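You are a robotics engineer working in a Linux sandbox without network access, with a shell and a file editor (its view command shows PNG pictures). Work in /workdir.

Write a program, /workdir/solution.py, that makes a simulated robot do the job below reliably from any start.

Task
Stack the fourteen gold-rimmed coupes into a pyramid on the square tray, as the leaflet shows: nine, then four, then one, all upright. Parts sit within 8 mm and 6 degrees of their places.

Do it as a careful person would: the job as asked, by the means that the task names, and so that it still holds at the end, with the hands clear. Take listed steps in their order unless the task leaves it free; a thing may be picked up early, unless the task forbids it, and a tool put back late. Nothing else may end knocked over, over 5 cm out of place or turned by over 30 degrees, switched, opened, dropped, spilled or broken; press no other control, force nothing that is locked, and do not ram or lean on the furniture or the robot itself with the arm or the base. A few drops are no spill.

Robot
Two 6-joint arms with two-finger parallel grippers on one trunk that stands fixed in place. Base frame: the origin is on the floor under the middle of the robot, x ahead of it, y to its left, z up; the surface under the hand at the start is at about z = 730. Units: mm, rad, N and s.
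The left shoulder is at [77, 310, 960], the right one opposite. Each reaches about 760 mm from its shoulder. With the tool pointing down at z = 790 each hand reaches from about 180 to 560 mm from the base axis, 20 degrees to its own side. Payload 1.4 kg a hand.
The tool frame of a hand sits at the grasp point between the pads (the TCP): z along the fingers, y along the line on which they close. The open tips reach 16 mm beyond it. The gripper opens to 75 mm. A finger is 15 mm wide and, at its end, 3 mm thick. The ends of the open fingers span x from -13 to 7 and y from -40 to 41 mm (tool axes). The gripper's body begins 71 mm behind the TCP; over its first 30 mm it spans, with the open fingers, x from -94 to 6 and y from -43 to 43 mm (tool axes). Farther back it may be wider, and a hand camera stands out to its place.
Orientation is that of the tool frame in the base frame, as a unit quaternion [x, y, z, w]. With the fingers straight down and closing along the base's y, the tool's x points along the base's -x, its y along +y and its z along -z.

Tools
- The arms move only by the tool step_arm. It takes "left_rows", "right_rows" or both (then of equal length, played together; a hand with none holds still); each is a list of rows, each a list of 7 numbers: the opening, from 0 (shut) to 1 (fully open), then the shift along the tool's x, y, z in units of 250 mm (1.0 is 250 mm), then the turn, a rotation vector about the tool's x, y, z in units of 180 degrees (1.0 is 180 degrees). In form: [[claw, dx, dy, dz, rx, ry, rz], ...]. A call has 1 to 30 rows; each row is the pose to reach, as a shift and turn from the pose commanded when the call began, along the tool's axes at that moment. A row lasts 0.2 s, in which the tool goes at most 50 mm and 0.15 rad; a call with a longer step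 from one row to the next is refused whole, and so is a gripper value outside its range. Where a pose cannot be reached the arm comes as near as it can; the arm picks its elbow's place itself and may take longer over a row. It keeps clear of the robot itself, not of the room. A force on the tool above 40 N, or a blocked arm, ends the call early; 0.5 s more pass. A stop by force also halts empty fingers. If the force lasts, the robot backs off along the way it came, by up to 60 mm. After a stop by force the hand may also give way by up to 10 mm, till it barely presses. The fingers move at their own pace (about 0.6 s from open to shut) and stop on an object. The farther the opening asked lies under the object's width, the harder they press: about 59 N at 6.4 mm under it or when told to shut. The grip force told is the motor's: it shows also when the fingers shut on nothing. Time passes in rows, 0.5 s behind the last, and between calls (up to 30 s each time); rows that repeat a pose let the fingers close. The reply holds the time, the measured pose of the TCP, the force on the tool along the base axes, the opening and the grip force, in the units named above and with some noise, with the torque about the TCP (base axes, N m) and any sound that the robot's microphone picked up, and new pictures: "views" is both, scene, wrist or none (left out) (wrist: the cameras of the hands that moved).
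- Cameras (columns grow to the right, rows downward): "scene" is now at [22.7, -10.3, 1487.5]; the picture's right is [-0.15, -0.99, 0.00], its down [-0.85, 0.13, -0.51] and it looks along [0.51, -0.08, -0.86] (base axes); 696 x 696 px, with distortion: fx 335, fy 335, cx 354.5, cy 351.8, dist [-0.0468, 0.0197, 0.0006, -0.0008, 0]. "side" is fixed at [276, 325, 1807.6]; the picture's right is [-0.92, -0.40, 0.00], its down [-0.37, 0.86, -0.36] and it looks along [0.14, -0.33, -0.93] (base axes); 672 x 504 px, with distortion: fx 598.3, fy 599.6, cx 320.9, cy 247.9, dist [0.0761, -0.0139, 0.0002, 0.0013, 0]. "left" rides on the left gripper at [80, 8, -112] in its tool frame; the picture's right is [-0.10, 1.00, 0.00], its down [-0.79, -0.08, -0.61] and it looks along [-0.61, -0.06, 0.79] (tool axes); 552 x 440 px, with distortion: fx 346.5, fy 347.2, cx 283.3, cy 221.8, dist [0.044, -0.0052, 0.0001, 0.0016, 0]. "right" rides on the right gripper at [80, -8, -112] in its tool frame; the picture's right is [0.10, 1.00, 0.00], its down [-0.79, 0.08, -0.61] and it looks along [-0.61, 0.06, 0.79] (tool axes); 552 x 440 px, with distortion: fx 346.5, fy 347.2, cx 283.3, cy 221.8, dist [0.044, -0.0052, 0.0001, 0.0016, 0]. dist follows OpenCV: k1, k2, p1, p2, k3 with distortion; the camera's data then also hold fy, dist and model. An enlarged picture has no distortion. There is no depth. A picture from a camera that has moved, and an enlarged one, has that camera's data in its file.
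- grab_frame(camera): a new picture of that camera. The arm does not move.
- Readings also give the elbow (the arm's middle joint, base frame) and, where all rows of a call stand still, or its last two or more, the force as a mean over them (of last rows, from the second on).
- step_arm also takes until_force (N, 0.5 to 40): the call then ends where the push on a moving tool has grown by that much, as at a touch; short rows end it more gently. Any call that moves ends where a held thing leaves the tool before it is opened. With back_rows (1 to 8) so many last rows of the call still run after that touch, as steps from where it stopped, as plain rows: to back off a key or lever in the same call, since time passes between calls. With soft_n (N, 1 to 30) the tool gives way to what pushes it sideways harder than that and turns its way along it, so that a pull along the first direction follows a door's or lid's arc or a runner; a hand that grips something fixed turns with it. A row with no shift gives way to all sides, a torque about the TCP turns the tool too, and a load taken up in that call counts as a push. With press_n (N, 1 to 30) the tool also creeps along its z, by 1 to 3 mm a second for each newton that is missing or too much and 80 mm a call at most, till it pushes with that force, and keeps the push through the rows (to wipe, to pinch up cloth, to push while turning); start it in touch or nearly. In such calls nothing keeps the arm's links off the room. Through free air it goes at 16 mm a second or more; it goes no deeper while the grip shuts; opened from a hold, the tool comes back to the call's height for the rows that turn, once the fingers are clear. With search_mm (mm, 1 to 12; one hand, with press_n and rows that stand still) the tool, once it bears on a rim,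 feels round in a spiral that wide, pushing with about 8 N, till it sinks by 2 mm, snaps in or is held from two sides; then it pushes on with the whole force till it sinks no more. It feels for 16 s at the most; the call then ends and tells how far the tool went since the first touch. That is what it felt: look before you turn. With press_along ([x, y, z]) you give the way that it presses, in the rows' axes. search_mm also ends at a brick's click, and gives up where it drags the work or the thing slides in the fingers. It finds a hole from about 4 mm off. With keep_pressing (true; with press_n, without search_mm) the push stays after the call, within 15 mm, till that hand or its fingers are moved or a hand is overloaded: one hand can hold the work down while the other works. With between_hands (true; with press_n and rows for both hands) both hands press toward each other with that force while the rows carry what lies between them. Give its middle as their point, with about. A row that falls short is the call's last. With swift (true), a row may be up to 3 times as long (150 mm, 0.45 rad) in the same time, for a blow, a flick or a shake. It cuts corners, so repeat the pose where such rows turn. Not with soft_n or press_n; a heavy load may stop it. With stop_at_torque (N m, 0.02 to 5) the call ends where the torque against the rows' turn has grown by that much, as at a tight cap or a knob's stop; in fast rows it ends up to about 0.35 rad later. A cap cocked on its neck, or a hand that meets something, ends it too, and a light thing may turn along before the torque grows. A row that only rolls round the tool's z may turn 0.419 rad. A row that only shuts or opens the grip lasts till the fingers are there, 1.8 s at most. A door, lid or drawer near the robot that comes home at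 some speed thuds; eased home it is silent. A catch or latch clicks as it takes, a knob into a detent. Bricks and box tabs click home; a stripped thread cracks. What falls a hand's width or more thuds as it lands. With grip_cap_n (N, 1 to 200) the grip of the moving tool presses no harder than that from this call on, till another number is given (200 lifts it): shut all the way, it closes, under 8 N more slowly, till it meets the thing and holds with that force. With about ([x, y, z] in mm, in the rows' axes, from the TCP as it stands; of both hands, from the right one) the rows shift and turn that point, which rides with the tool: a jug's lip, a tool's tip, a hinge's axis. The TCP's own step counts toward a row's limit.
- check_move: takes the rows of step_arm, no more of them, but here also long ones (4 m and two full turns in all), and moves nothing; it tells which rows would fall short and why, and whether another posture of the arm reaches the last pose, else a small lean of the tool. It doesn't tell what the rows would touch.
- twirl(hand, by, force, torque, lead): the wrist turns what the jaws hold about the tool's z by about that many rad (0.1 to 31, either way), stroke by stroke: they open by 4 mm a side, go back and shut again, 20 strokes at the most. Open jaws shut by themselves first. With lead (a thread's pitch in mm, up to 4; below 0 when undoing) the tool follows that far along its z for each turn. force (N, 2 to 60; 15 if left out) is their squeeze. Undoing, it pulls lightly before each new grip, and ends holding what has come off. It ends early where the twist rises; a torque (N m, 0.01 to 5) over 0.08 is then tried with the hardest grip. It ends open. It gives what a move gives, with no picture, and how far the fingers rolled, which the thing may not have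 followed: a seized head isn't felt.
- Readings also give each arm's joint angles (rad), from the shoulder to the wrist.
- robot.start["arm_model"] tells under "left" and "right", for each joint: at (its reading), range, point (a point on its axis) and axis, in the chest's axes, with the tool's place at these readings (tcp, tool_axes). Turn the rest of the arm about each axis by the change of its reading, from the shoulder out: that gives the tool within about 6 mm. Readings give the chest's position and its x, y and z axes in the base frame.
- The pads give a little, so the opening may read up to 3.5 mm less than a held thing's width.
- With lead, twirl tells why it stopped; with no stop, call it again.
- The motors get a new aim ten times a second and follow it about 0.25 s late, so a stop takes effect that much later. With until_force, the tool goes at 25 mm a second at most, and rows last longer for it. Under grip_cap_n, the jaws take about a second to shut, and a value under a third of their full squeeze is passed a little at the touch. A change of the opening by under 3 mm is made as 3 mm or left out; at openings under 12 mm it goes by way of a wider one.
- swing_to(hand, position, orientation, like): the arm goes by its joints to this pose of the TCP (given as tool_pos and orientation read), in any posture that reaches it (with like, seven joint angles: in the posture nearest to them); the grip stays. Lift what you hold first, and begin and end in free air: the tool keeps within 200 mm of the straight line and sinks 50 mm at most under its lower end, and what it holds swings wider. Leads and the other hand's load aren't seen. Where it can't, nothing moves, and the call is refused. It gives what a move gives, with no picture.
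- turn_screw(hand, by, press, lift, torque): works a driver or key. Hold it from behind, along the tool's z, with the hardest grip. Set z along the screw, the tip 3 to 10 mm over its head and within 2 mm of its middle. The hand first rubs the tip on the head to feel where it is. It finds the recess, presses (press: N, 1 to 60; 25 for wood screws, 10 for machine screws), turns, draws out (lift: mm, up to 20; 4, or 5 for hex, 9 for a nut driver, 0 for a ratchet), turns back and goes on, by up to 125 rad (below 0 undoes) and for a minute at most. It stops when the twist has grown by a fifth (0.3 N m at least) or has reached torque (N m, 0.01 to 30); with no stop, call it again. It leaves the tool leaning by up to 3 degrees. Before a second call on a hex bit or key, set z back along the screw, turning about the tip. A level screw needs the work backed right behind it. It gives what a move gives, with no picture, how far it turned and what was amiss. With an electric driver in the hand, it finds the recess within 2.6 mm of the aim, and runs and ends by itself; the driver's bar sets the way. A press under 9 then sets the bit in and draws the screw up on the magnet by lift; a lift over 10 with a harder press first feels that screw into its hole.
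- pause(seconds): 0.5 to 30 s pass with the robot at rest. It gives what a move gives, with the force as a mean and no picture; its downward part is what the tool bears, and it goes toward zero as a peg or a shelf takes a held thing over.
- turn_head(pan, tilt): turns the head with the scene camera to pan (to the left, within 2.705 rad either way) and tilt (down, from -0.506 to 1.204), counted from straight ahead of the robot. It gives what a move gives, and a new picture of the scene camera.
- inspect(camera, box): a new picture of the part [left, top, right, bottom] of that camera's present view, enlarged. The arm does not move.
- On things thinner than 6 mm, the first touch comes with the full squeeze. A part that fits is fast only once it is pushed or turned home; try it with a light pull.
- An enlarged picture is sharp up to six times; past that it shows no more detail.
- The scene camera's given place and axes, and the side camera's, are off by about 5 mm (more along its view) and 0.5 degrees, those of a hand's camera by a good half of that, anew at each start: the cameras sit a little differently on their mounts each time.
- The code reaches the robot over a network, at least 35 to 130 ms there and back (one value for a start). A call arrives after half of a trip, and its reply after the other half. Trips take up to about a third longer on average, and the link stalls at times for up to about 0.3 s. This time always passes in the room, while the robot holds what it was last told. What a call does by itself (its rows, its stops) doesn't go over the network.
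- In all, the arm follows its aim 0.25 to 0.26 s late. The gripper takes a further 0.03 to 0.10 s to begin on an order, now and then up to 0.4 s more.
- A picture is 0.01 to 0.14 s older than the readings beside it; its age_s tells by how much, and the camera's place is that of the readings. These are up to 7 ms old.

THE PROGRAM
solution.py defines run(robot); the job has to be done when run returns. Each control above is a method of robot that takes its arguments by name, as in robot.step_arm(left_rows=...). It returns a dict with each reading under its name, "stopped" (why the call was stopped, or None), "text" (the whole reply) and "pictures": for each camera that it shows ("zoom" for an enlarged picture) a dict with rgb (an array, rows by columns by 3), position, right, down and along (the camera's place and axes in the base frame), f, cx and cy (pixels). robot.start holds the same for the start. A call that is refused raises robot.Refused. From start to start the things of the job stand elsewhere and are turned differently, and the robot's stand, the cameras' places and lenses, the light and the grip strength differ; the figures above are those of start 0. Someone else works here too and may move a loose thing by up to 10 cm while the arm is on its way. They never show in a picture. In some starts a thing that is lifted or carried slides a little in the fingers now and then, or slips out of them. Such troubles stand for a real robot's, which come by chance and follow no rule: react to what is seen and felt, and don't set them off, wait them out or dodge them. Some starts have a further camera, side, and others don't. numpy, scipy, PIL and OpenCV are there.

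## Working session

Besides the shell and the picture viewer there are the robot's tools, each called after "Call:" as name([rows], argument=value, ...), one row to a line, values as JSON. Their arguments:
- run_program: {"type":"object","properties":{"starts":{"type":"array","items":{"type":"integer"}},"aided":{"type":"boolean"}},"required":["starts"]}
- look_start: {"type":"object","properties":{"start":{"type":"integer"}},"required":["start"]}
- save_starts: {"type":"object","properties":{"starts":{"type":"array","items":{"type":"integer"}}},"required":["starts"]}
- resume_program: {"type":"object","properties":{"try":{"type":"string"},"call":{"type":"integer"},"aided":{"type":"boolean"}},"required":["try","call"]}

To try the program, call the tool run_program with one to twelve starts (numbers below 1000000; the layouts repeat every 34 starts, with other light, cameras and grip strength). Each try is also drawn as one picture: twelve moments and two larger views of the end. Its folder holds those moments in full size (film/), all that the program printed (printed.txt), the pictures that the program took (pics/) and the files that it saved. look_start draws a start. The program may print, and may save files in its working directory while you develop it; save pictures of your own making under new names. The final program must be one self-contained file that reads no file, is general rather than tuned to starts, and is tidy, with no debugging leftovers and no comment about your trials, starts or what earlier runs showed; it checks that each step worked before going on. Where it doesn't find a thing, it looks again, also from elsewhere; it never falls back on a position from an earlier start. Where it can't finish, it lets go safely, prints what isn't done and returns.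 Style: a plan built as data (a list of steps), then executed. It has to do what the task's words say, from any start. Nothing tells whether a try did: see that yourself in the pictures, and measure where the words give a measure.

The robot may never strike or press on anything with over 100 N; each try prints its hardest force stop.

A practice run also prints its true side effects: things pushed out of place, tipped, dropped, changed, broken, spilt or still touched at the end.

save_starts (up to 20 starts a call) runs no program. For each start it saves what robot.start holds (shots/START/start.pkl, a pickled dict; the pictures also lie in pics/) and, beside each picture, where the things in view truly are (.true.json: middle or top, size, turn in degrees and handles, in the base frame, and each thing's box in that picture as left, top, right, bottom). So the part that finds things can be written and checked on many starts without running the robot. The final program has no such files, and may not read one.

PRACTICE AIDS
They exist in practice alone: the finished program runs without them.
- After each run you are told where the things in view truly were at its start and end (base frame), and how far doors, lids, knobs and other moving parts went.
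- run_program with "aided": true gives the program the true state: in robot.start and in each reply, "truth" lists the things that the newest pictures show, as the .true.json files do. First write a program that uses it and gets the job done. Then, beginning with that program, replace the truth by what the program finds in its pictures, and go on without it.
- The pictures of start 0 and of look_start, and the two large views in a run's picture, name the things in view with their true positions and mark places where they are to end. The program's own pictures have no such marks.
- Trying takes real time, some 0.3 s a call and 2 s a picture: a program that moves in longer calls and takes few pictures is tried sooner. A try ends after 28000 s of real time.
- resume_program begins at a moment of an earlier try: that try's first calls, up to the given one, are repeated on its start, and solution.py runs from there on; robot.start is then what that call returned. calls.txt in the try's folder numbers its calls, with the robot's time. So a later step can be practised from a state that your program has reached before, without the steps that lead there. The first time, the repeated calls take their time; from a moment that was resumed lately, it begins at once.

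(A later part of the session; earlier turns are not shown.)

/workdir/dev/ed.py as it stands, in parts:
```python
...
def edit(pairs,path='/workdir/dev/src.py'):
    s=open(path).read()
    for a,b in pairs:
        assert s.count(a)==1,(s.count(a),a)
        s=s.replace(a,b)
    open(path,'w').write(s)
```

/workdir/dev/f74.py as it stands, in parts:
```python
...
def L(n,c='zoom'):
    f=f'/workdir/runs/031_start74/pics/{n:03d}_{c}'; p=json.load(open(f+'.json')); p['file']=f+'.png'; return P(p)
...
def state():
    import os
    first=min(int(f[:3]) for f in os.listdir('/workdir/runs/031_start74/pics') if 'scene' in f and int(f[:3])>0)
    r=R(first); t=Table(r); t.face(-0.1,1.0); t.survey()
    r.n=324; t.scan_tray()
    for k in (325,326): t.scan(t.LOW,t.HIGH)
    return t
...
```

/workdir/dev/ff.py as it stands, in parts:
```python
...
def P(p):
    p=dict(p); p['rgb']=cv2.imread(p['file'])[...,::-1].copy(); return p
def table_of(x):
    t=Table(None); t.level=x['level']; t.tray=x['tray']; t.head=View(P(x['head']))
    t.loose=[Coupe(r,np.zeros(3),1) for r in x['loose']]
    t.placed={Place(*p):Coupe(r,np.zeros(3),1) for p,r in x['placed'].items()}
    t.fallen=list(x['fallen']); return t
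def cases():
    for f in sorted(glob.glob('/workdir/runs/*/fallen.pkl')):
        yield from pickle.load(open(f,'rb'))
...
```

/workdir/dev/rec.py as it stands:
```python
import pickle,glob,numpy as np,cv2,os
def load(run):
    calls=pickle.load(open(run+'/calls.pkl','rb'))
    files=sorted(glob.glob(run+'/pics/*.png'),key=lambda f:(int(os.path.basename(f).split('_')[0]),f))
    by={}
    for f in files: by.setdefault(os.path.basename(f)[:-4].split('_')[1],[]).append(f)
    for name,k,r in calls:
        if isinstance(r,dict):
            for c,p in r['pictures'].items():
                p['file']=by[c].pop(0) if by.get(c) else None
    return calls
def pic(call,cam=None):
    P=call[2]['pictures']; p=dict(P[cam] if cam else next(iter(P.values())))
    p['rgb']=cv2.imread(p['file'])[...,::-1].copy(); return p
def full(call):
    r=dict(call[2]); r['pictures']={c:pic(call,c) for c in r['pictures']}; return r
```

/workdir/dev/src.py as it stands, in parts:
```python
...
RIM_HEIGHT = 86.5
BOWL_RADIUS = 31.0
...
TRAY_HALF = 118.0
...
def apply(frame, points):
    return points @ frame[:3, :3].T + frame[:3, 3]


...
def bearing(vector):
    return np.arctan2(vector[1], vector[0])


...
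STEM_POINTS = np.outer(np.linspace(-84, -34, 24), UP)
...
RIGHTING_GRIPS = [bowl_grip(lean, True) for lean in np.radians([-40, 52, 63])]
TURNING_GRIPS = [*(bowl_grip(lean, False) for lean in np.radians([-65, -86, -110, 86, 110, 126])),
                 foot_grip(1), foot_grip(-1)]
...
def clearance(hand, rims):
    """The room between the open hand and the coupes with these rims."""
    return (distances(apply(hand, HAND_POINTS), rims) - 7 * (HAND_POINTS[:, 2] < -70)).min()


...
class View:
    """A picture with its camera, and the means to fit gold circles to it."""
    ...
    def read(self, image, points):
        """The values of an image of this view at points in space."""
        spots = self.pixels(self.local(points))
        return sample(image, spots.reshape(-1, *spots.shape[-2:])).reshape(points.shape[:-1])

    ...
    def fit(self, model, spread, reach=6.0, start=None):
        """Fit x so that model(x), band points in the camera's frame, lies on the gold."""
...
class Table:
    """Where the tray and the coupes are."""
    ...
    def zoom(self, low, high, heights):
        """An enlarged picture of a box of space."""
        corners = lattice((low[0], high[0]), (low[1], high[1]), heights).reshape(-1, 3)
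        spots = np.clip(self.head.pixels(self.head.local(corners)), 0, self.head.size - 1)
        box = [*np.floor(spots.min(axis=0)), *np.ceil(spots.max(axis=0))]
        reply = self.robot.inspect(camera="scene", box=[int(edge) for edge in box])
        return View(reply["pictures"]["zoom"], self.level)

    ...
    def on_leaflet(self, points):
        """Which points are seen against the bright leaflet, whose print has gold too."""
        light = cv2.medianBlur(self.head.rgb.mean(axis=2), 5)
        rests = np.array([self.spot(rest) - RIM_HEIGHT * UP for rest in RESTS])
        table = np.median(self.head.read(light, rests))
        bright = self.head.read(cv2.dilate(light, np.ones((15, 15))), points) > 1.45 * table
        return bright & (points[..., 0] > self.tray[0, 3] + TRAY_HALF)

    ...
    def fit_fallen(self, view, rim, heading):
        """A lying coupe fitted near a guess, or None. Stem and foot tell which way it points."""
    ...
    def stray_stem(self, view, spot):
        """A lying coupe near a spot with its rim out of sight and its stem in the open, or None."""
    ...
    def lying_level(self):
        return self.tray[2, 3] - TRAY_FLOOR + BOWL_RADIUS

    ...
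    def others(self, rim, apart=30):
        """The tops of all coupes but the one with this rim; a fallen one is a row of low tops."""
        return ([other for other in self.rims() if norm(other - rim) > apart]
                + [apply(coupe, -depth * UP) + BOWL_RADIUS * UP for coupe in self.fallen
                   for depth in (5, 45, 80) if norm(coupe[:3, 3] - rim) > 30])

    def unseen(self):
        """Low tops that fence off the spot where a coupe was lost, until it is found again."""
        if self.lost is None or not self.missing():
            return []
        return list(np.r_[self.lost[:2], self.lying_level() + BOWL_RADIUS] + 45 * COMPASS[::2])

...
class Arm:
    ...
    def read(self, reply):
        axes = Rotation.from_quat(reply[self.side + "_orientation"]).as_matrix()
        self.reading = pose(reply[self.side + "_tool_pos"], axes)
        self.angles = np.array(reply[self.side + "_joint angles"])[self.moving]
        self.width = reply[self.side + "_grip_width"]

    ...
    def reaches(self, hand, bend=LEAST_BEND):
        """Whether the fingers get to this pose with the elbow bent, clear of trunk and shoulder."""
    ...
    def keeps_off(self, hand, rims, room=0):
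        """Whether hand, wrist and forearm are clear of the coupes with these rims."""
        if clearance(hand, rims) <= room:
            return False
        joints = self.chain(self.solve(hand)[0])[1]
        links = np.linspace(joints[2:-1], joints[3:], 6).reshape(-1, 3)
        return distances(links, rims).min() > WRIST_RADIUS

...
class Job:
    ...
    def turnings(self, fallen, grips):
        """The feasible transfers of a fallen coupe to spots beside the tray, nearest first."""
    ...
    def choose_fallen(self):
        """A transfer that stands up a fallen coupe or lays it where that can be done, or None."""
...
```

View /workdir/dev/o.png

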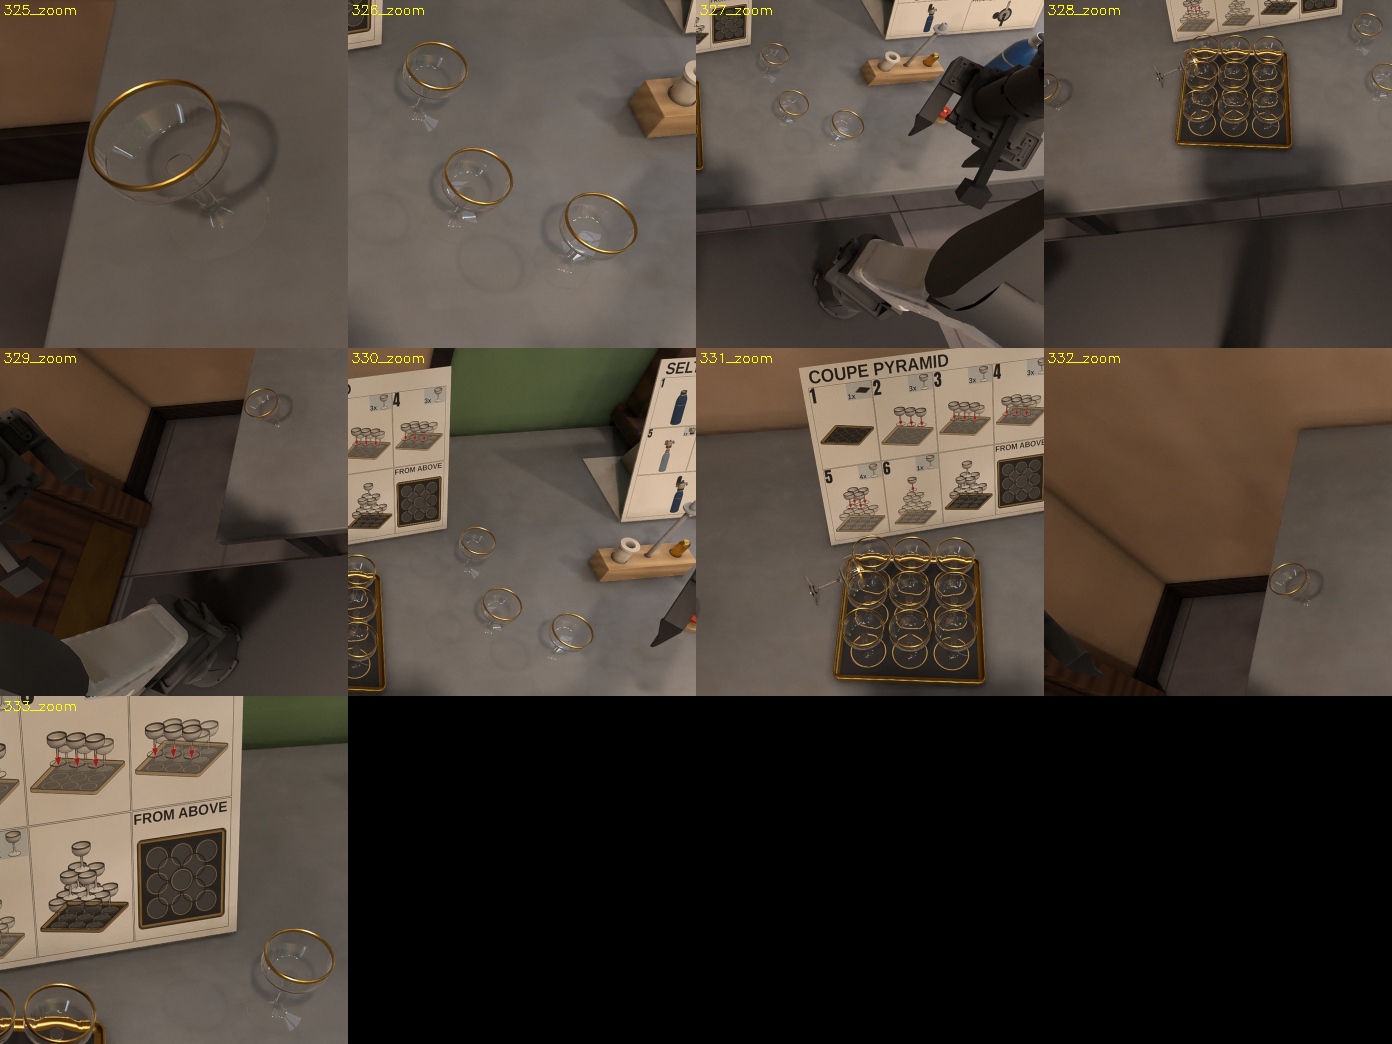

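```bash
cd /workdir; ls runs/031_start74/pics | grep png | head -16 | tr '\n' ' '; sed -n 1,14p runs/031_start74/calls.txt | tr '\n' ';'; python3 - <<'E'
import sys; sys.path.insert(0,'dev'); from ed import edit
edit([
('''                score = ((stem + np.minimum(*foot)) / 2 - beside - view.read(bare, grid[:, 0])
                         - self.on_leaflet(grid[:, 0] + apply(coupe, STEM_POINTS[0])))
''','''                behind = grid[:, 0, 0] - RIM_HEIGHT * np.cos(heading) > self.tray[0, 3] + TRAY_HALF
                score = (stem + np.minimum(*foot)) / 2 - beside - view.read(bare, grid[:, 0]) - behind
''')])
E
sed -i "s/r=R(first); t=Table(r)/r=R(first); r.n=max(int(f[:3]) for f in os.listdir('\/workdir\/runs\/031_start74\/pics') if 'scene' in f and int(f[:3])<10)-1; t=Table(r)/" dev/f74.py; python3 dev/f74.py
```

```text
000_left.png 000_right.png 000_scene.png 000_side.png 004_scene.png 005_scene.png 006_zoom.png 007_zoom.png 008_zoom.png 009_zoom.png 010_zoom.png 011_zoom.png 012_zoom.png 015_left.png 016_left.png 017_left.png 1 3.4 s step_arm;2 8.2 s step_arm;3 9.4 s turn_head;4 9.4 s grab_frame;5 9.8 s inspect;6 9.9 s inspect;7 10.2 s inspect;8 10.3 s inspect;9 10.5 s inspect;10 10.7 s inspect;11 10.8 s inspect;12 14.7 s step_arm;13 16.7 s step_arm;14 18.7 s step_arm;Traceback (most recent call last):
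  File "/workdir/dev/f74.py", line 19, in <module>
    t=state(); print(t.tray[:3,3],len(t.loose),len(t.placed))
  File "/workdir/dev/f74.py", line 15, in state
    r.n=324; t.scan_tray()
             ~~~~~~~~~~~^^
  File "/workdir/dev/src.py", line 618, in scan_tray
    view = self.view_tray()
  File "/workdir/dev/src.py", line 458, in view_tray
    seen = self.find_tray()
  File "/workdir/dev/src.py", line 425, in find_tray
    view = View(self.robot.grab_frame(camera="scene")["pictures"]["scene"], self.level)
                ~~~~~~~~~~~~~~~~~~~~~^^^^^^^^^^^^^^^^
  File "/workdir/dev/f74.py", line 9, in turn_head
    def turn_head(s,**k): return s.nx('scene')
                                 ~~~~^^^^^^^^^
  File "/workdir/dev/f74.py", line 7, in nx
    def nx(s,c): s.n+=1; return {'pictures':{c:L(s.n-1,c)}}
                                               ~^^^^^^^^^
  File "/workdir/dev/f74.py", line 4, in L
    f=f'/workdir/runs/031_start74/pics/{n:03d}_{c}'; p=json.load(open(f+'.json')); p['file']=f+'.png'; return P(p)
                                                                 ~~~~^^^^^^^^^^^
FileNotFoundError: [Errno 2] No such file or directory: '/workdir/runs/031_start74/pics/325_scene.json'
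```

```bash
cd /workdir; sed -i "s/    r.n=324; t.scan_tray()/    t.rings_show=lambda fit: fit.share>0.18; r.n=324; t.scan_tray()/" dev/f74.py; python3 dev/f74.py
```

```text
[442.4 -59.3 734.4] 4 9
stem? [524.3  19.2 760.4] -70.96521999006292 0.7751194
stem? [523.3  22.2 760.4] -70.96521999006292 0.8349979
stem? [519.8  18.2 760.4] -74.10267292379564 0.74699533
stem? [523.8  17.7 760.4] -71.43294063914931 0.77153945
stem? [529.3  24.7 760.4] -66.89232575815741 0.8094741
stem? [522.3  22.7 760.4] -70.96521999006292 0.8771733
stem? [523.3  20.2 760.4] -70.02977869189014 0.78800553
stem? [526.3  23.2 760.4] -69.09433739371738 0.8409113
```

View /workdir/dev/o.png

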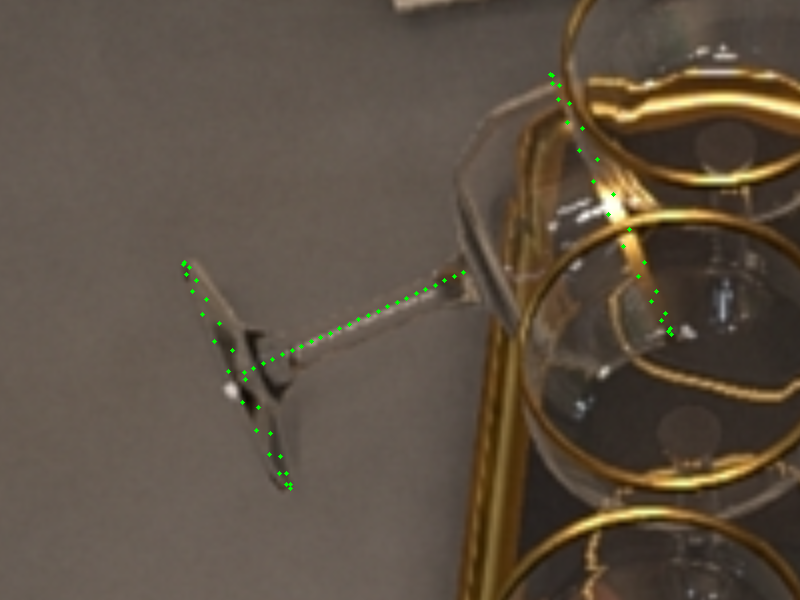

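```bash
cd /workdir; python3 - <<'E'
import sys; sys.path.insert(0,'dev'); from ed import edit
edit([
('if score > 0.55 else None','if score > 0.68 else None'),
('''                if coupe is not None:
                    self.fallen.append(coupe)
''','''                if coupe is not None:
                    self.fallen.append(coupe)
        if self.unseen():
            view = self.zoom(self.lost[:2] - 180, self.lost[:2] + 180, (self.lying_level(),))
            coupe = self.stray_stem(view, self.lost)
            if coupe is not None:
                self.fallen.append(coupe)
''')])
E
cat > dev/pf.py <<'E'
from f74 import *
import rec,time
class Rb:
    def __init__(s,run): s.start=rec.full(rec.load('/workdir/runs/'+run)[0])
    def check_move(s,**k): return {'text':''}
def test(run,t,arms=None):
    j=Job(Rb(run)); j.table=t
    for n,a in (arms or {}).items(): j.arms[n].error,j.arms[n].fingers=a
    c=t.fallen[0]; print(run,'coupe',c[:3,3],np.degrees(bearing(c[:,2])),'tray frame',apply(inv(t.tray),c[:3,3]),len(t.placed))
    for k,g in enumerate(RIGHTING_GRIPS+TURNING_GRIPS):
        h=c@g.roll@g.hand; rims=t.others(c[:3,3]); t0=time.time()
        tr=next(j.turnings(c,[g]),None)
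        print('  ',k,h[:3,3],'room',round(clearance(h,rims),1),[(a.reaches(h),a.keeps_off(h,rims,4)) for a in j.arms.values()],tr and (tr.arm.side,tr.end[:3,3],round(np.degrees(bearing(tr.end[:,2]))),[w[:3,3] for w in tr.way]),round(time.time()-t0,1))
    t0=time.time(); j.choose_fallen(); print('  time',time.time()-t0)
t=state(); t.fallen=[t.stray_stem(View(L(331),t.level),apply(t.tray,np.array([55,160,0.])))]
S.note=lambda *a,**k: print(*a)
test('032_start6',t)
for x in cases():
    if (x['run'][5:],x['k']) in (('032_start7',248),('032_start10',371)):
        t=table_of(x); t.fallen=[t.fit_fallen(View(P(x['pic']),t.level),x['rim'],x['heading'])]; test(x['run'][5:],t,x['arms'])
E
python3 dev/pf.py 2>&1 | sed 's/np\.//g'
```

```text
032_start6 coupe [523.3  22.2 765.4] -70.96521999006292 tray frame [69.  91.8 31. ] 9
   0 [521.6  27.1 762.9] room -9.8 [(False, False), (False, False)] None 0.0
   1 [518.8  35.1 769.2] room -20.1 [(False, False), (False, False)] None 0.0
   2 [518.5  36.  768.6] room -18.4 [(False, False), (False, False)] None 0.0
   3 [521.6  27.1 765.4] room -2.2 [(False, False), (False, False)] None 0.0
   4 [521.3  28.  767.3] room -11.0 [(False, False), (False, False)] None 0.0
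   5 [520.7  29.6 769. ] room -12.0 [(False, False), (False, False)] None 0.0
   6 [518.   37.4 766.8] room -10.8 [(False, False), (False, False)] None 0.0
   7 [517.8  38.  764.4] room -0.6 [(True_, False), (False, False)] None 0.0
   8 [517.8  37.9 762.8] room -6.6 [(True_, False), (False, False)] None 0.0
   9 [499.7 107.3 780.4] room 21.1 [(False, True_), (False, True_)] None 0.3
   10 [489.3 103.7 780.4] room 15.6 [(True_, True_), (False, True_)] ('left', array([514.1, 114.8, 760.4]), -60, [array([523.3,  52.2, 772.4]), array([523.3,  52.2, 793.4]), array([514.1, 114.8, 788.4])]) 0.2
TURNING left [0.9 0.3 0. ] [523.3  22.2 765.4] -70.96521999006292 [447.3 124.  760.4] 180.0
  time 2.9748337268829346
fallen? [295.  -6. 757.] -161.69508957282267 [(0.33, 0.32), (0.97, 0.61)]
032_start10 coupe [295.  -6. 757.] -161.69508957282267 tray frame [-162.7   64.8   25.9] 7
   0 [300.2  -4.2 755. ] room 28.7 [(False_, True_), (False_, True_)] None 0.1
   1 [307.5  -1.8 762.3] room 34.2 [(False_, True_), (False, True_)] None 0.2
   2 [308.4  -1.5 761.7] room 34.6 [(False_, True_), (False, True_)] None 0.2
   3 [299.9  -4.3 757.5] room 9.3 [(False_, True_), (False_, True_)] None 0.1
   4 [300.5  -4.1 759.5] room 5.7 [(True_, True_), (True_, True_)] ('left', array([377.3, 106.5, 757.1]), -150, [array([295.,  -6., 785.]), array([377.3, 106.5, 785.1])]) 1.1
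   5 [302.   -3.6 761.4] room -5.6 [(True_, False), (True_, False)] None 0.0
   6 [310.   -1.  760.1] room 20.7 [(True_, True_), (False, True_)] ('left', array([377.3, 106.5, 757.1]), -120, [array([295.,  -6., 785.]), array([377.3, 106.5, 785.1])]) 0.3
   7 [310.9  -0.7 757.9] room 0.3 [(False, False), (False, False)] None 0.0
   8 [310.9  -0.7 756.3] room -2.9 [(False, False), (False, False)] None 0.0
   9 [378.2  15.8 782. ] room 2.1 [(False, False), (True_, False)] None 0.0
   10 [374.7  26.2 782. ] room 5.4 [(True_, True_), (False, True_)] ('left', array([377.3, 106.5, 757.1]), -150, [array([295.,  -6., 785.]), array([377.3, 106.5, 785.1])]) 0.3
TURNING left [-1.   0.  -0.1] [295.  -6. 757.] -161.69508957282267 [377.3 106.5 757.1] -150.00000000000003
  time 1.6506967544555664
fallen? [431.2 -62.6 763.1] -83.25647441545608 [(0.71, 0.25), (1.0, 0.61)]
032_start7 coupe [431.2 -62.6 763.1] -83.25647441545608 tray frame [-66.9   3.   30.9] 6
   0 [430.5 -57.3 760.8] room -15.4 [(False, False), (True_, False)] None 0.0
   1 [429.6 -49.2 767.6] room -25.8 [(False, False), (True_, False)] None 0.0
   2 [429.5 -48.3 767.1] room -26.1 [(False, False), (True_, False)] None 0.0
   3 [430.5 -57.4 763.3] room -15.8 [(False, False), (True_, False)] None 0.0
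   4 [430.5 -56.7 765.3] room -19.9 [(False, False), (True_, False)] None 0.0
   5 [430.3 -55.  767.1] room -16.0 [(False, False), (True_, False)] None 0.0
   6 [429.3 -46.7 765.3] room -8.8 [(False_, False), (False, False)] None 0.0
   7 [429.2 -45.9 763. ] room -12.7 [(True_, False), (False, False)] None 0.0
   8 [429.2 -46.  761.4] room -21.0 [(True_, False), (False, False)] None 0.0
   9 [426.4  24.6 783.1] room 15.5 [(False, True_), (False, True_)] None 0.2
   10 [415.5  23.3 783.1] room 13.1 [(True_, True_), (True_, True_)] ('right', array([ 429.7, -249. ,  758.2]), -30, [array([401.2, -62.6, 770.1]), array([401.2, -62.6, 791.1]), array([ 429.7, -249. ,  786.2])]) 0.2
TURNING left [0.9 0.3 0. ] [431.2 -62.6 763.1] -83.25647441545608 [391.9 113.6 758.2] -120.00000000000001
  time 2.18929123878479
```

```bash
cd /workdir; cat > dev/inject3.py <<'E'


# ======== development: resume in the middle of a job
_rings = Table.rings_show
Table.rings_show = lambda s, fit: _rings(s, fit) if s.placed else fit.share > 0.2
_tinit = Table.__init__
def _init(s, robot):
    _tinit(s, robot); s.lost = None if LOST is None else np.array(LOST, float)
Table.__init__ = _init
E
cat > dev/build_resume.sh <<'E'
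cd /workdir; (cat dev/src.py; echo "LOST = ${1:-None}"; cat dev/inject3.py dev/wrap.py) > solution.py; python3 -c "import solution"
E
sh dev/build_resume.sh "(510, 95, 900)"
```

```text
(no output)
```

Call:
resume_program(try="031_start74", call=281)

```text
start 74: the program ran to its end; ended at 892 s after 241 calls; force stops 0; side effects: none; picture: runs/033_start74/film.png
truly, at the start (base frame, mm): square drip tray middle [447.0, -61.0, 737.0], turned -98.0 degrees; gold-rimmed coupe middle [353.0, 127.0, 774.0], turned -89.0 degrees; gold-rimmed coupe middle [435.0, 125.0, 774.0], turned -90.0 degrees; gold-rimmed coupe middle [551.0, 134.0, 774.0], turned -85.0 degrees; gold-rimmed coupe middle [336.0, 254.0, 774.0], turned -103.0 degrees; gold-rimmed coupe middle [433.0, 225.0, 774.0], turned -99.0 degrees; gold-rimmed coupe middle [587.0, 224.0, 774.0], turned -90.0 degrees; gold-rimmed coupe middle [461.0, 319.0, 774.0], turned -113.0 degrees; gold-rimmed coupe middle [337.0, -259.0, 774.0], turned -90.0 degrees; gold-rimmed coupe middle [450.0, -261.0, 774.0], turned -105.0 degrees; gold-rimmed coupe middle [541.0, -250.0, 774.0], turned -82.0 degrees; gold-rimmed coupe middle [317.0, -352.0, 774.0], turned -77.0 degrees; gold-rimmed coupe middle [417.0, -364.0, 774.0], turned -89.0 degrees; gold-rimmed coupe middle [550.0, -363.0, 774.0], turned -90.0 degrees; gold-rimmed coupe middle [357.0, -458.0, 774.0], turned -88.0 degrees; leaflet middle [725.0, -131.0, 863.0], turned -84.0 degrees
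truly, at the end (base frame, mm): square drip tray middle [447.0, -61.0, 737.0], turned -98.0 degrees; gold-rimmed coupe middle [448.0, -58.0, 779.0], turned -92.0 degrees; gold-rimmed coupe middle [523.0, -5.0, 779.0], turned -119.0 degrees; gold-rimmed coupe middle [389.0, 17.0, 779.0], turned -119.0 degrees; gold-rimmed coupe middle [455.0, 7.0, 779.0], turned -149.0 degrees; gold-rimmed coupe middle [380.0, -51.0, 779.0], turned -121.0 degrees; gold-rimmed coupe middle [483.0, -31.0, 867.0], turned -119.0 degrees; gold-rimmed coupe middle [417.0, -23.0, 867.0], turned -150.0 degrees; gold-rimmed coupe middle [514.0, -69.0, 779.0], turned -56.0 degrees; gold-rimmed coupe middle [439.0, -128.0, 779.0], turned -77.0 degrees; gold-rimmed coupe middle [373.0, -118.0, 779.0], turned -48.0 degrees; gold-rimmed coupe middle [505.0, -137.0, 779.0], turned 9.0 degrees; gold-rimmed coupe middle [475.0, -100.0, 867.0], turned -20.0 degrees; gold-rimmed coupe middle [409.0, -89.0, 867.0], turned -48.0 degrees; gold-rimmed coupe middle [445.0, -61.0, 955.0], turned -28.0 degrees; red seal middle [395.0, -730.0, 752.0], turned -90.0 degrees
set a coupe: second layer, back left: the coupe is not where it was
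The pyramid stands.
real 432 cpu 32
```

```bash
cd /workdir; cp dev/final_v7.py solution.py; grep -v "locate\|view_tray" runs/033_start74/log.txt | cut -c1-220 | head -130
```

```text
[2 508s] TEXT grab_frame ['taken']
[3 508s] tray 0.41 [ 0.44 -1.19  0.13 -0.   -0.01 -0.01]
[11 508s] fallen? [ 727.51 -286.07  761.16] 4.64 [(0.77, 0.21), (0.52, 0.22)]
[12 508s] stem? [519.    19.   761.13] -72.84 0.85
[12 508s] survey loose 4 fallen 1 placed [(1.4, 1.1, 1.0, 0.89), (1.3, -0.5, 1.3, 0.89), (1.7, -1.7, 1.0, 0.89), (1.4, 3.3, 0.9, 0.96), (-0.2, 2.2, 0.9, 0.93), (1.8, -1.4, 0.6, 0.83), (-0.9, 0.5, 0.7, 1.0), (-0.4, 3.0, 0
[30 533s] fallen? [ 726.87 -286.44  761.15] 17.83 [(0.81, 0.24), (0.54, 0.22)]
[31 533s] fallen? [ 732.09 -319.04  761.14] -7.1 [(0.6, 0.07), (0.8, 0.15)]
[32 533s] stem? [519.    18.5  761.13] -73.3 0.87
[32 533s] survey loose 4 fallen 1 placed [(1.5, 1.1, 0.9, 0.9), (1.3, -0.4, 1.2, 0.89), (1.8, -1.7, 1.0, 0.92), (1.4, 3.3, 0.9, 0.97), (-0.1, 2.2, 0.9, 0.99), (1.8, -1.4, 0.6, 0.88), (-0.9, 0.5, 0.7, 1.0), (-0.4, 3.0, 0.
[32 533s] fingers left [0.25 0.25 4.5 ] 0.8
[50 558s] fallen? [ 726.87 -286.45  761.15] 17.93 [(0.81, 0.25), (0.54, 0.24)]
[51 558s] fallen? [ 732.27 -318.99  761.15] -7.05 [(0.6, 0.07), (0.82, 0.12)]
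[52 558s] stem? [519.    18.5  761.13] -73.3 0.84
[52 558s] survey loose 4 fallen 1 placed [(1.4, 1.1, 0.9, 0.9), (1.3, -0.5, 1.2, 0.89), (1.8, -1.7, 0.9, 0.92), (1.4, 3.3, 0.9, 0.97), (-0.1, 2.2, 0.9, 0.99), (1.8, -1.4, 0.6, 0.86), (-0.9, 0.5, 0.7, 1.0), (-0.4, 3.0, 0.
[52 558s] fingers right [ 2.25 -3.    2.  ] 0.77
[53 558s] TEXT check_move ['every row is in reach']
[53 558s] CHOSE second layer, back left left [456.65 319.4  816.63] [ 30.     2.8  -38.16] 127.48 57.16 [[457.0, 319.0, 845.0], [419.0, 105.0, 845.0], [419.0, 105.0, 952.0], [480.0, -30.0, 952.0]] 0.85
[54 558s] TEXT check_move ['every row is in reach']
[55 558s] TEXT check_move ['every row is in reach']
[56 558s] TEXT check_move ['every row is in reach']
[57 558s] TEXT check_move ['every row is in reach']
[58 558s] TEXT check_move ['every row is in reach']
[59 558s] TEXT check_move ['every row is in reach']
[60 558s] TEXT check_move ['every row is in reach']
[61 558s] TEXT check_move ['every row is in reach']
[62 558s] TEXT check_move ['every row is in reach']
[63 558s] TEXT check_move ['every row is in reach']
[64 558s] TEXT check_move ['every row is in reach']
[64 558s] TURNING left [0.94 0.34 0.  ] [519.    18.5  766.13] -73.3 [447.04 124.12 761.13] 180.0
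[65 573s]   pick 52.0 [5.27 0.19 2.51] [ 0.54 -0.28  0.57] [ 0. -0. -0.]
[66 575s]   pick 32 [ 1.64 -0.78  0.55] [ 0.39 -0.22 -0.19] [ 0.  0. -0.]
[67 578s]   pick 0 [-2.16  0.27  1.76] [0.22 0.12 0.21] [ 0. -0. -0.]
[69 583s]   width 5.4
[70 585s] NOLOCATE 1 0.03
[70 585s]   carry [ 3.2  -2.05  1.21] 82.04 held [  2.62 -87.14  24.86] 5.1
[71 586s] NOLOCATE 12 1.0
[71 586s]   carry [-2.82  1.66 -8.74] 83.48 held [  2.62 -87.14  24.86] 5.1
[72 591s]   carry [-2.51  5.67  5.87] 85.69 held [  2.62 -87.14  24.86] 5.1
[73 593s]   lower 16 [-18.3   -1.05   0.04] [-0.12  0.02 -0.36] held [  2.62 -87.14  24.86] lag [ 1.4   5.27 -0.28]
[74 595s]   lower 4.5 [-4.59 -0.07 -1.16] [-0.05  0.26  0.13] held [  2.62 -87.14  24.86] lag [2.72 5.66 0.65]
[75 597s]   lower 4.5 [-1.82 -0.35  2.98] [ 0.16 -0.37 -0.25] held [  2.62 -87.14  24.86] lag [ 0.41  5.27 -2.17]
[76 598s]   lower 4.5 [-8.52  1.1  -3.52] [0.05 0.56 0.14] held [  2.62 -87.14  24.86] lag [4.19 4.17 1.9 ]
[77 600s]   lower 4.5 [-0.88  0.02  2.73] [ 0.03 -0.34 -0.07] held [  2.62 -87.14  24.86] lag [ 1.72  4.06 -1.9 ]
[78 602s]   lower 4.5 [-3.53  0.65  0.34] [ 0.01 -0.07  0.  ] held [  2.62 -87.14  24.86] lag [ 1.77  3.17 -2.54]
[79 604s]   lower -1 [-0.93 -1.18 -0.03] [-0.04 -0.08  0.07] held [  2.62 -87.14  24.86] lag [ 1.8   4.72 -1.31]
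[93 614s] fallen? [450.98 129.48 760.52] 178.95 [(0.1, 0.26), (0.72, 1.0)]
[93 614s] survey loose 4 fallen 1 placed [(1.5, 1.1, 0.9, 0.9), (1.5, -0.6, 1.0, 0.92), (1.8, -1.7, 1.0, 0.92), (1.4, 3.3, 0.9, 0.97), (-0.1, 2.2, 0.9, 0.94), (1.8, -1.4, 0.6, 0.86), (-0.9, 0.5, 0.7, 1.0), (-0.4, 3.0, 0.
[94 614s] TEXT check_move ['every row is in reach']
[94 614s] CHOSE second layer, back left left [456.65 319.4  816.63] [ 30.     2.8  -38.16] 93.96 57.16 [[457.0, 319.0, 845.0], [457.0, 319.0, 952.0], [480.0, -30.0, 952.0]] 0.85
[95 614s] TEXT check_move ['every row is in reach']
[95 614s] RIGHTING left [-0.64  0.   -0.77] [450.98 129.48 760.52] 178.95 [447.1  124.11 816.63] 65.56
[96 625s]    rim 1.0 [ 0.23 -0.02 -0.46] [-0.42 -0.64 -0.35]
[96 625s]   pick 52.0 [-0.19 -2.06  3.23] [-0.45  0.1   0.06] [-0.49 -0.01  0.15]
[97 627s]    rim 1.0 [ 0.15 -0.05 -0.04] [-0.77 -1.58 -0.67]
[97 627s]   pick 32 [ 0.29  1.27 -1.89] [-0.16 -0.03 -0.49] [-0.62 -0.05  0.08]
[98 630s]    rim 1.0 [-0.22 -0.04  0.47] [-0.75 -0.98 -0.63]
[98 630s]   pick 0 [ 1.99  0.63 -0.11] [ 0.14  0.36 -0.28] [-0.13 -0.1  -0.09]
[100 632s]   width 59.1
[101 634s]    held 0.97 [ 0.87 -0.43 -0.56] [-0.51  0.16 -0.44] 1.46
[101 634s]   carry [-4.14  4.24 -6.91] 85.47 held [ 1.3   0.21 -7.19] 59.1
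[102 639s]    held 1.0 [ 0.19 -0.08 -0.12] [-0.19  0.41 -0.17] 1.46
[102 639s]   carry [6.48 3.53 5.07] 2.23 held [ 1.49  0.13 -7.31] 59.1
[103 641s]    held 1.0 [-0.02 -0.01 -0.05] [-0.11  0.27 -0.11] 1.47
[103 641s]   lower 16 [ 0.32  2.65 14.57] [1.06 0.6  0.  ] held [ 1.47  0.12 -7.36] lag [ 0.17  4.05 -1.47]
[104 642s]    held 1.0 [-0.02  0.01 -0.01] [0.09 0.12 0.07] 1.47
[104 642s]   lower 16 [ 0.48  0.08 13.59] [0.45 0.36 0.35] held [ 1.45  0.13 -7.36] lag [-0.35  3.43 -3.67]
[105 644s]    held 1.0 [-0.02 -0.02  0.01] [-0.11  0.05 -0.1 ] 1.47
[105 644s]   lower 4.5 [ 1.18 -1.81  9.45] [-0.43  0.23  0.28] held [ 1.43  0.11 -7.35] lag [1.84 3.77 1.05]
[106 646s]    held 1.0 [-0.02  0.    0.01] [0.02 0.01 0.01] 1.47
[106 646s]   lower 4.5 [ 0.68 -0.43  3.91] [-0.27 -0.09  0.01] held [ 1.4   0.11 -7.34] lag [2.53 4.15 0.42]
[107 647s]    held 1.0 [-0.01  0.    0.  ] [0.03 0.06 0.02] 1.47
[107 647s] BORNE 818.27
[107 647s]   lower -1 [-0.21 -0.64  0.  ] [-0.43  0.04 -0.07] held [ 1.39  0.12 -7.34] lag [3.14 3.89 2.83]
[117 660s] survey loose 5 fallen 0 placed [(1.5, 1.1, 0.8, 0.9), (1.5, -0.6, 1.1, 0.9), (1.8, -1.7, 0.9, 0.93), (1.4, 3.3, 0.9, 0.97), (-0.1, 2.3, 0.8, 0.94), (1.8, -1.4, 0.5, 0.86), (-0.9, 0.5, 0.7, 1.0), (-0.4, 3.0, 0.
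[118 660s] TEXT check_move ['every row is in reach']
[118 660s] CHOSE second layer, back left left [448.32 124.03 816.63] [ 30.   -24.38 -38.16] 31.97 57.16 [[448.0, 124.0, 845.0], [519.0, 92.0, 845.0], [519.0, 92.0, 952.0], [480.0, -30.0, 952.0]] 0.85
[119 667s]    rim 0.08 [-0.63  0.64 -3.07] [-0.67  0.62  0.39]
[120 668s]    rim 0.08 [-1.11  0.28 -1.48] [-0.33 -0.36  0.19]
[125 676s] survey loose 5 fallen 0 placed [(1.5, 1.1, 0.9, 0.9), (1.5, -0.6, 1.0, 0.92), (1.8, -1.7, 1.0, 0.93), (1.4, 3.3, 0.9, 0.97), (-0.1, 2.3, 0.9, 0.94), (1.8, -1.4, 0.6, 0.86), (-0.9, 0.5, 0.7, 1.0), (-0.4, 3.0, 0
[125 676s] TROUBLE set a coupe: second layer, back left the coupe is not where it was
[126 676s] TEXT check_move ['every row is in reach']
[126 676s] CHOSE second layer, back left left [519.99 151.31 816.63] [ 30.   -17.92 -38.16] 59.24 57.16 [[520.0, 151.0, 845.0], [519.0, 92.0, 845.0], [519.0, 92.0, 952.0], [480.0, -30.0, 952.0]] 0.85
[127 682s]    rim 0.94 [ 0.01  0.05 -0.04] [ 0.2   0.31 -0.11]
[127 682s]   pick 52.0 [ 2.77 -0.07 -2.25] [-0.27  0.32 -0.96] [-0.01  0.06  0.03]
[128 684s]    rim 0.94 [-0.03 -0.04  0.05] [ 0.09  0.14 -0.05]
[128 684s]   pick 32 [-2.68 -1.85 -1.94] [-0.19  0.16 -0.28] [ 0.02  0.01 -0.  ]
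[129 686s]    rim 0.93 [-0.01 -0.02  0.02] [ 0.08 -0.01 -0.05]
[129 686s]   pick 32 [ 1.21 -0.84  4.03] [-0.02 -0.13 -0.02] [ 0.03 -0.01 -0.01]
[130 687s]    rim 0.94 [-0.04  0.01  0.07] [ 0.09  0.   -0.05]
[130 687s]   pick 32 [ 1.09 -0.8   3.31] [-0.03 -0.21 -0.02] [ 0.1  -0.03 -0.05]
[131 689s]    rim 0.97 [-0.22 -0.02  0.29] [ 0.05 -0.19 -0.03]
[131 689s]   pick 0 [-3.19 -0.72 -8.55] [ 0.29  0.64 -0.  ] [ 0.42 -0.15 -0.19]
[132 691s]    rim 1.0 [-0.1   0.04  0.07] [ 0.12 -0.23 -0.07]
[132 691s]   pick 0 [ 1.41 -0.26 -0.05] [ 0.11  0.07 -0.  ] [ 0.55 -0.15 -0.2 ]
[134 693s]   width 59.7
[135 695s]    held 0.99 [-0.11  0.54 -0.9 ] [-0.04 -0.06  0.03] 0.34
[135 695s]   carry [-3.9   3.58 -8.  ] 0.95 held [-11.82   0.25  -8.32] 59.7
[136 697s]    held 1.0 [-0.12 -0.04  0.17] [ 0.    0.11 -0.  ] 0.34
[136 697s]   carry [0.04 5.61 8.74] 0.08 held [-11.94   0.22  -8.16] 59.7
[137 699s]    held 0.96 [-0.5  -0.02  0.53] [-0.   -0.16  0.  ] 0.34
[137 699s]   carry [ 0.25  0.11 -5.93] 0.75 held [-12.44   0.19  -7.62] 59.7
[138 701s]    held 0.99 [ 0.12  0.02 -0.09] [ 0.11  0.14 -0.06] 0.34
[138 701s]   carry [2.06 3.59 2.72] 0.42 held [-12.32   0.21  -7.72] 59.7
[139 704s]    held 1.0 [-0.03  0.02  0.01] [-0.05 -0.06  0.03] 0.34
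[139 704s]   lower 16 [-2.51  2.95 13.76] [0.41 0.65 0.35] held [-12.35   0.24  -7.7 ] lag [ 0.86  4.7  -4.04]
[140 706s]    held 1.0 [ 0.09 -0.02 -0.11] [-0.02  0.02  0.01] 0.34
[140 706s]   lower 16 [-0.93  0.03 14.29] [ 0.09  0.27 -0.19] held [-12.27   0.22  -7.81] lag [ 0.33  5.7  -5.71]
[141 707s]    held 1.0 [-0.1  -0.02  0.13] [-0.01 -0.05  0.01] 0.34
[141 707s]   lower 4.5 [ 1.01 -1.05  7.31] [-0.1  -0.48 -0.24] held [-12.36   0.2   -7.68] lag [ 0.8   4.56 -2.89]
[142 709s]    held 1.0 [-0.03  0.02  0.04] [-0.    0.01  0.  ] 0.34
[142 709s]   lower 4.5 [-0.23 -1.2   4.21] [-0.12 -0.31 -0.08] held [-12.39   0.22  -7.65] lag [ 0.43  3.86 -3.53]
[143 710s]    held 1.0 [ 0.06 -0.   -0.07] [-0.01 -0.    0.01] 0.34
[143 710s]   lower 4.5 [ 0.94 -0.86  7.16] [-0.04 -0.3  -0.03] held [-12.33   0.22  -7.72] lag [ 1.25  3.1  -0.66]
[144 712s]    held 1.0 [ 0.01  0.02 -0.01] [ 0.02  0.02 -0.01] 0.34
[144 712s]   lower 4.5 [ 0.09 -0.89  4.79] [-0.05  0.02 -0.04] held [-12.32   0.24  -7.73] lag [ 0.81  2.39 -0.53]
[145 713s]    held 1.0 [-0.05  0.    0.05] [ 0.   -0.02 -0.  ] 0.34
[145 713s]   lower -1 [-0.52 -0.59 -0.41] [-0.04  0.17  0.  ] held [-12.37   0.24  -7.68] lag [ 0.42  2.64 -0.03]
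[152 724s] survey loose 4 fallen 0 placed [(1.5, 1.1, 0.9, 0.9), (1.5, -0.6, 1.0, 0.92), (1.8, -1.7, 1.0, 0.93), (1.5, 3.4, 0.7, 0.99), (-0.1, 2.2, 0.8, 0.94), (1.8, -1.4, 0.5, 0.86), (-0.9, 0.5, 0.7, 1.0), (-0.4, 3.0, 0
[153 724s] TEXT check_move ['every row is in reach']
[153 724s] CHOSE second layer, back right right [ 412.36 -361.65  816.63] [25.   -9.93 56.25] 19.76 15.36 [[412.0, -362.0, 845.0], [475.0, -225.0, 845.0], [475.0, -225.0, 952.0], [471.0, -97.0, 952.0]] 0.85
[154 729s]    rim 0.99 [ 0.39 -0.02 -0.74] [ 0.07  0.75 -0.03]
[154 729s]   pick 52.0 [4.75 0.61 0.92] [-0.41 -0.61 -0.33] [-0.66  0.09  0.51]
[155 731s]    rim 0.96 [-0.04  0.01  0.14] [ 0.09  0.6  -0.04]
[155 731s]   pick 32 [-3.75  0.21 -2.68] [-0.37  0.36 -0.13] [-0.56  0.08  0.41]
[156 732s]    rim 0.96 [-0.02  0.02  0.04] [ 0.14  0.58 -0.06]
[156 732s]   pick 32 [-0.92 -1.21  1.05] [-0.18 -0.04 -0.21] [-0.53  0.1   0.38]
[157 735s]    rim 0.93 [-0.09 -0.02  0.32] [ 0.09  0.12 -0.04]
[157 735s]   pick 0 [-0.08 -0.95 -1.4 ] [0.1  0.14 0.03] [-0.32  0.04  0.13]
[159 737s]   width 59.4
[160 739s]    held 0.93 [-1.46  0.99 -0.64] [-0.35  0.03  0.17] 0.43
```

View /workdir/runs/033_start74/film.png

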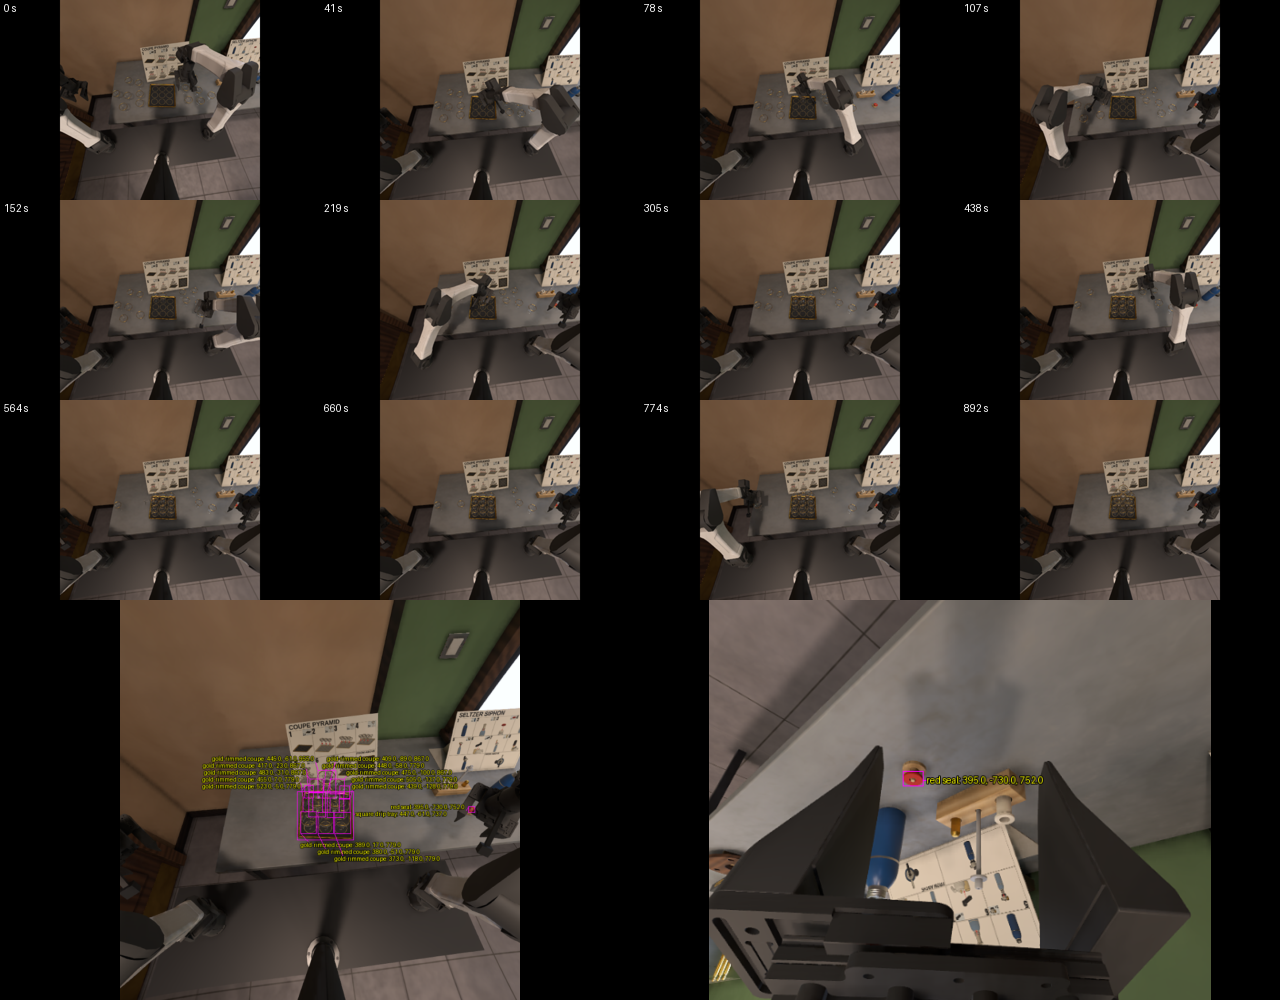

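```bash
cd /workdir; python3 - <<'E'
import sys; sys.path.insert(0,'dev'); from ed import edit
edit([('(2 if by_foot else 2 * BOWL_RADIUS - 2)','(6 if by_foot else 2 * BOWL_RADIUS - 2)')])
E
grep -n "INJECT" runs/032_start{2,4,7,10}/log.txt; sh dev/build_resume.sh
```

```text
runs/032_start2/log.txt:275:[168 311s] INJECT 7 [317.4   93.34 846.74]
runs/032_start2/log.txt:402:[311 470s] INJECT 9 [293.03 -60.18 847.74]
runs/032_start4/log.txt:290:[180 324s] INJECT 7 [446.89 230.21 844.71]
runs/032_start4/log.txt:441:[275 478s] INJECT 9 [405.34  65.42 851.36]
runs/032_start7/log.txt:321:[193 351s] INJECT 8 [419.99  32.42 842.9 ]
runs/032_start10/log.txt:135:[91 164s] INJECT 3 [ 400.8  -219.49  842.3 ]
runs/032_start10/log.txt:368:[232 414s] INJECT 7 [ 451.67 -244.21  841.42]
runs/032_start10/log.txt:574:[359 630s] INJECT 10 [389.69  12.63 844.76]
```

Call:
resume_program(try="032_start4", call=277)

```text
start 4: the program ran to its end; ended at 1661 s after 632 calls; force stops 0; side effects: none; picture: runs/034_start4/film.png
truly, at the start (base frame, mm): square drip tray middle [461.0, -51.0, 737.0], turned -96.0 degrees; gold-rimmed coupe middle [322.0, 129.0, 774.0], turned -91.0 degrees; gold-rimmed coupe middle [438.0, 136.0, 774.0], turned -96.0 degrees; gold-rimmed coupe middle [553.0, 129.0, 774.0], turned -95.0 degrees; gold-rimmed coupe middle [335.0, 245.0, 774.0], turned -80.0 degrees; gold-rimmed coupe middle [443.0, 223.0, 774.0], turned -99.0 degrees; gold-rimmed coupe middle [568.0, 247.0, 774.0], turned -75.0 degrees; gold-rimmed coupe middle [504.0, 342.0, 774.0], turned -87.0 degrees; gold-rimmed coupe middle [339.0, -242.0, 774.0], turned -91.0 degrees; gold-rimmed coupe middle [425.0, -263.0, 774.0], turned -94.0 degrees; gold-rimmed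 coupe middle [528.0, -244.0, 774.0], turned -103.0 degrees; gold-rimmed coupe middle [298.0, -341.0, 774.0], turned -120.0 degrees; gold-rimmed coupe middle [395.0, -345.0, 774.0], turned -87.0 degrees; gold-rimmed coupe middle [544.0, -361.0, 774.0], turned -77.0 degrees; gold-rimmed coupe middle [344.0, -442.0, 774.0], turned -96.0 degrees; riser tube middle [519.0, -690.0, 825.0], turned -90.0 degrees
truly, at the end (base frame, mm): square drip tray middle [461.0, -51.0, 737.0], turned -96.0 degrees; gold-rimmed coupe middle [469.0, 17.0, 779.0], turned -112.0 degrees; gold-rimmed coupe middle [533.0, 8.0, 779.0], turned -150.0 degrees; gold-rimmed coupe middle [401.0, 25.0, 779.0], turned -133.0 degrees; gold-rimmed coupe middle [460.0, -50.0, 779.0], turned -104.0 degrees; gold-rimmed coupe middle [393.0, -42.0, 779.0], turned 177.0 degrees; gold-rimmed coupe middle [577.0, 252.0, 774.0], turned -80.0 degrees; gold-rimmed coupe middle [507.0, 346.0, 774.0], turned -88.0 degrees; gold-rimmed coupe middle [529.0, -58.0, 779.0], turned -100.0 degrees; gold-rimmed coupe middle [451.0, -120.0, 779.0], turned -86.0 degrees; gold-rimmed coupe middle [528.0, -244.0, 774.0], turned -103.0 degrees; gold-rimmed coupe middle [519.0, -126.0, 779.0], turned -25.0 degrees; gold-rimmed coupe middle [388.0, -112.0, 779.0], turned -41.0 degrees; gold-rimmed coupe middle [544.0, -361.0, 774.0], turned -77.0 degrees; gold-rimmed coupe middle [344.0, -442.0, 774.0], turned -96.0 degrees; red seal middle [395.0, -730.0, 752.0], turned -90.0 degrees
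set a coupe: middle row, right: the hand camera does not show the coupe over its place
set a coupe: middle row, right: the hand camera does not show the coupe over its place
set a coupe: middle row, right: the hand camera does not show the coupe over its place
set a coupe: middle row, right: the hand camera does not show the coupe over its place
set a coupe: middle row, right: the hand camera does not show the coupe over its place
set a coupe: middle row, right: the hand camera does not show the coupe over its place
set a coupe: front row, middle: the hand camera does not show the coupe over its place
set a coupe: front row, middle: the hand camera does not show the coupe over its place
set a coupe: front row, middle: the hand camera does not show the coupe over its place
set a coupe: front row, middle: the hand camera does not show the coupe over its place
set a coupe: front row, middle: the hand camera does not show the coupe over its place
set a coupe: front row, middle: the hand camera does not show the coupe over its place
set a coupe: front row, middle: the left arm stopped: it fell short
set a coupe: front row, middle: the hand camera does not show the coupe over its place
set a coupe: front row, middle: the hand camera does not show the coupe over its place
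set a coupe: front row, middle: the hand camera does not show the coupe over its place
set a coupe: front row, middle: the hand camera does not show the coupe over its place
set a coupe: front row, middle: the hand camera does not show the coupe over its place
Not done: set a coupe: front row, middle; set a coupe: front row, left; set a coupe: front row, right; set a coupe: second layer, back left; set a coupe: second layer, back right; set a coupe: second layer, front left; set a coupe: second layer, front right; set a coupe: top
real 1500 cpu 92
```

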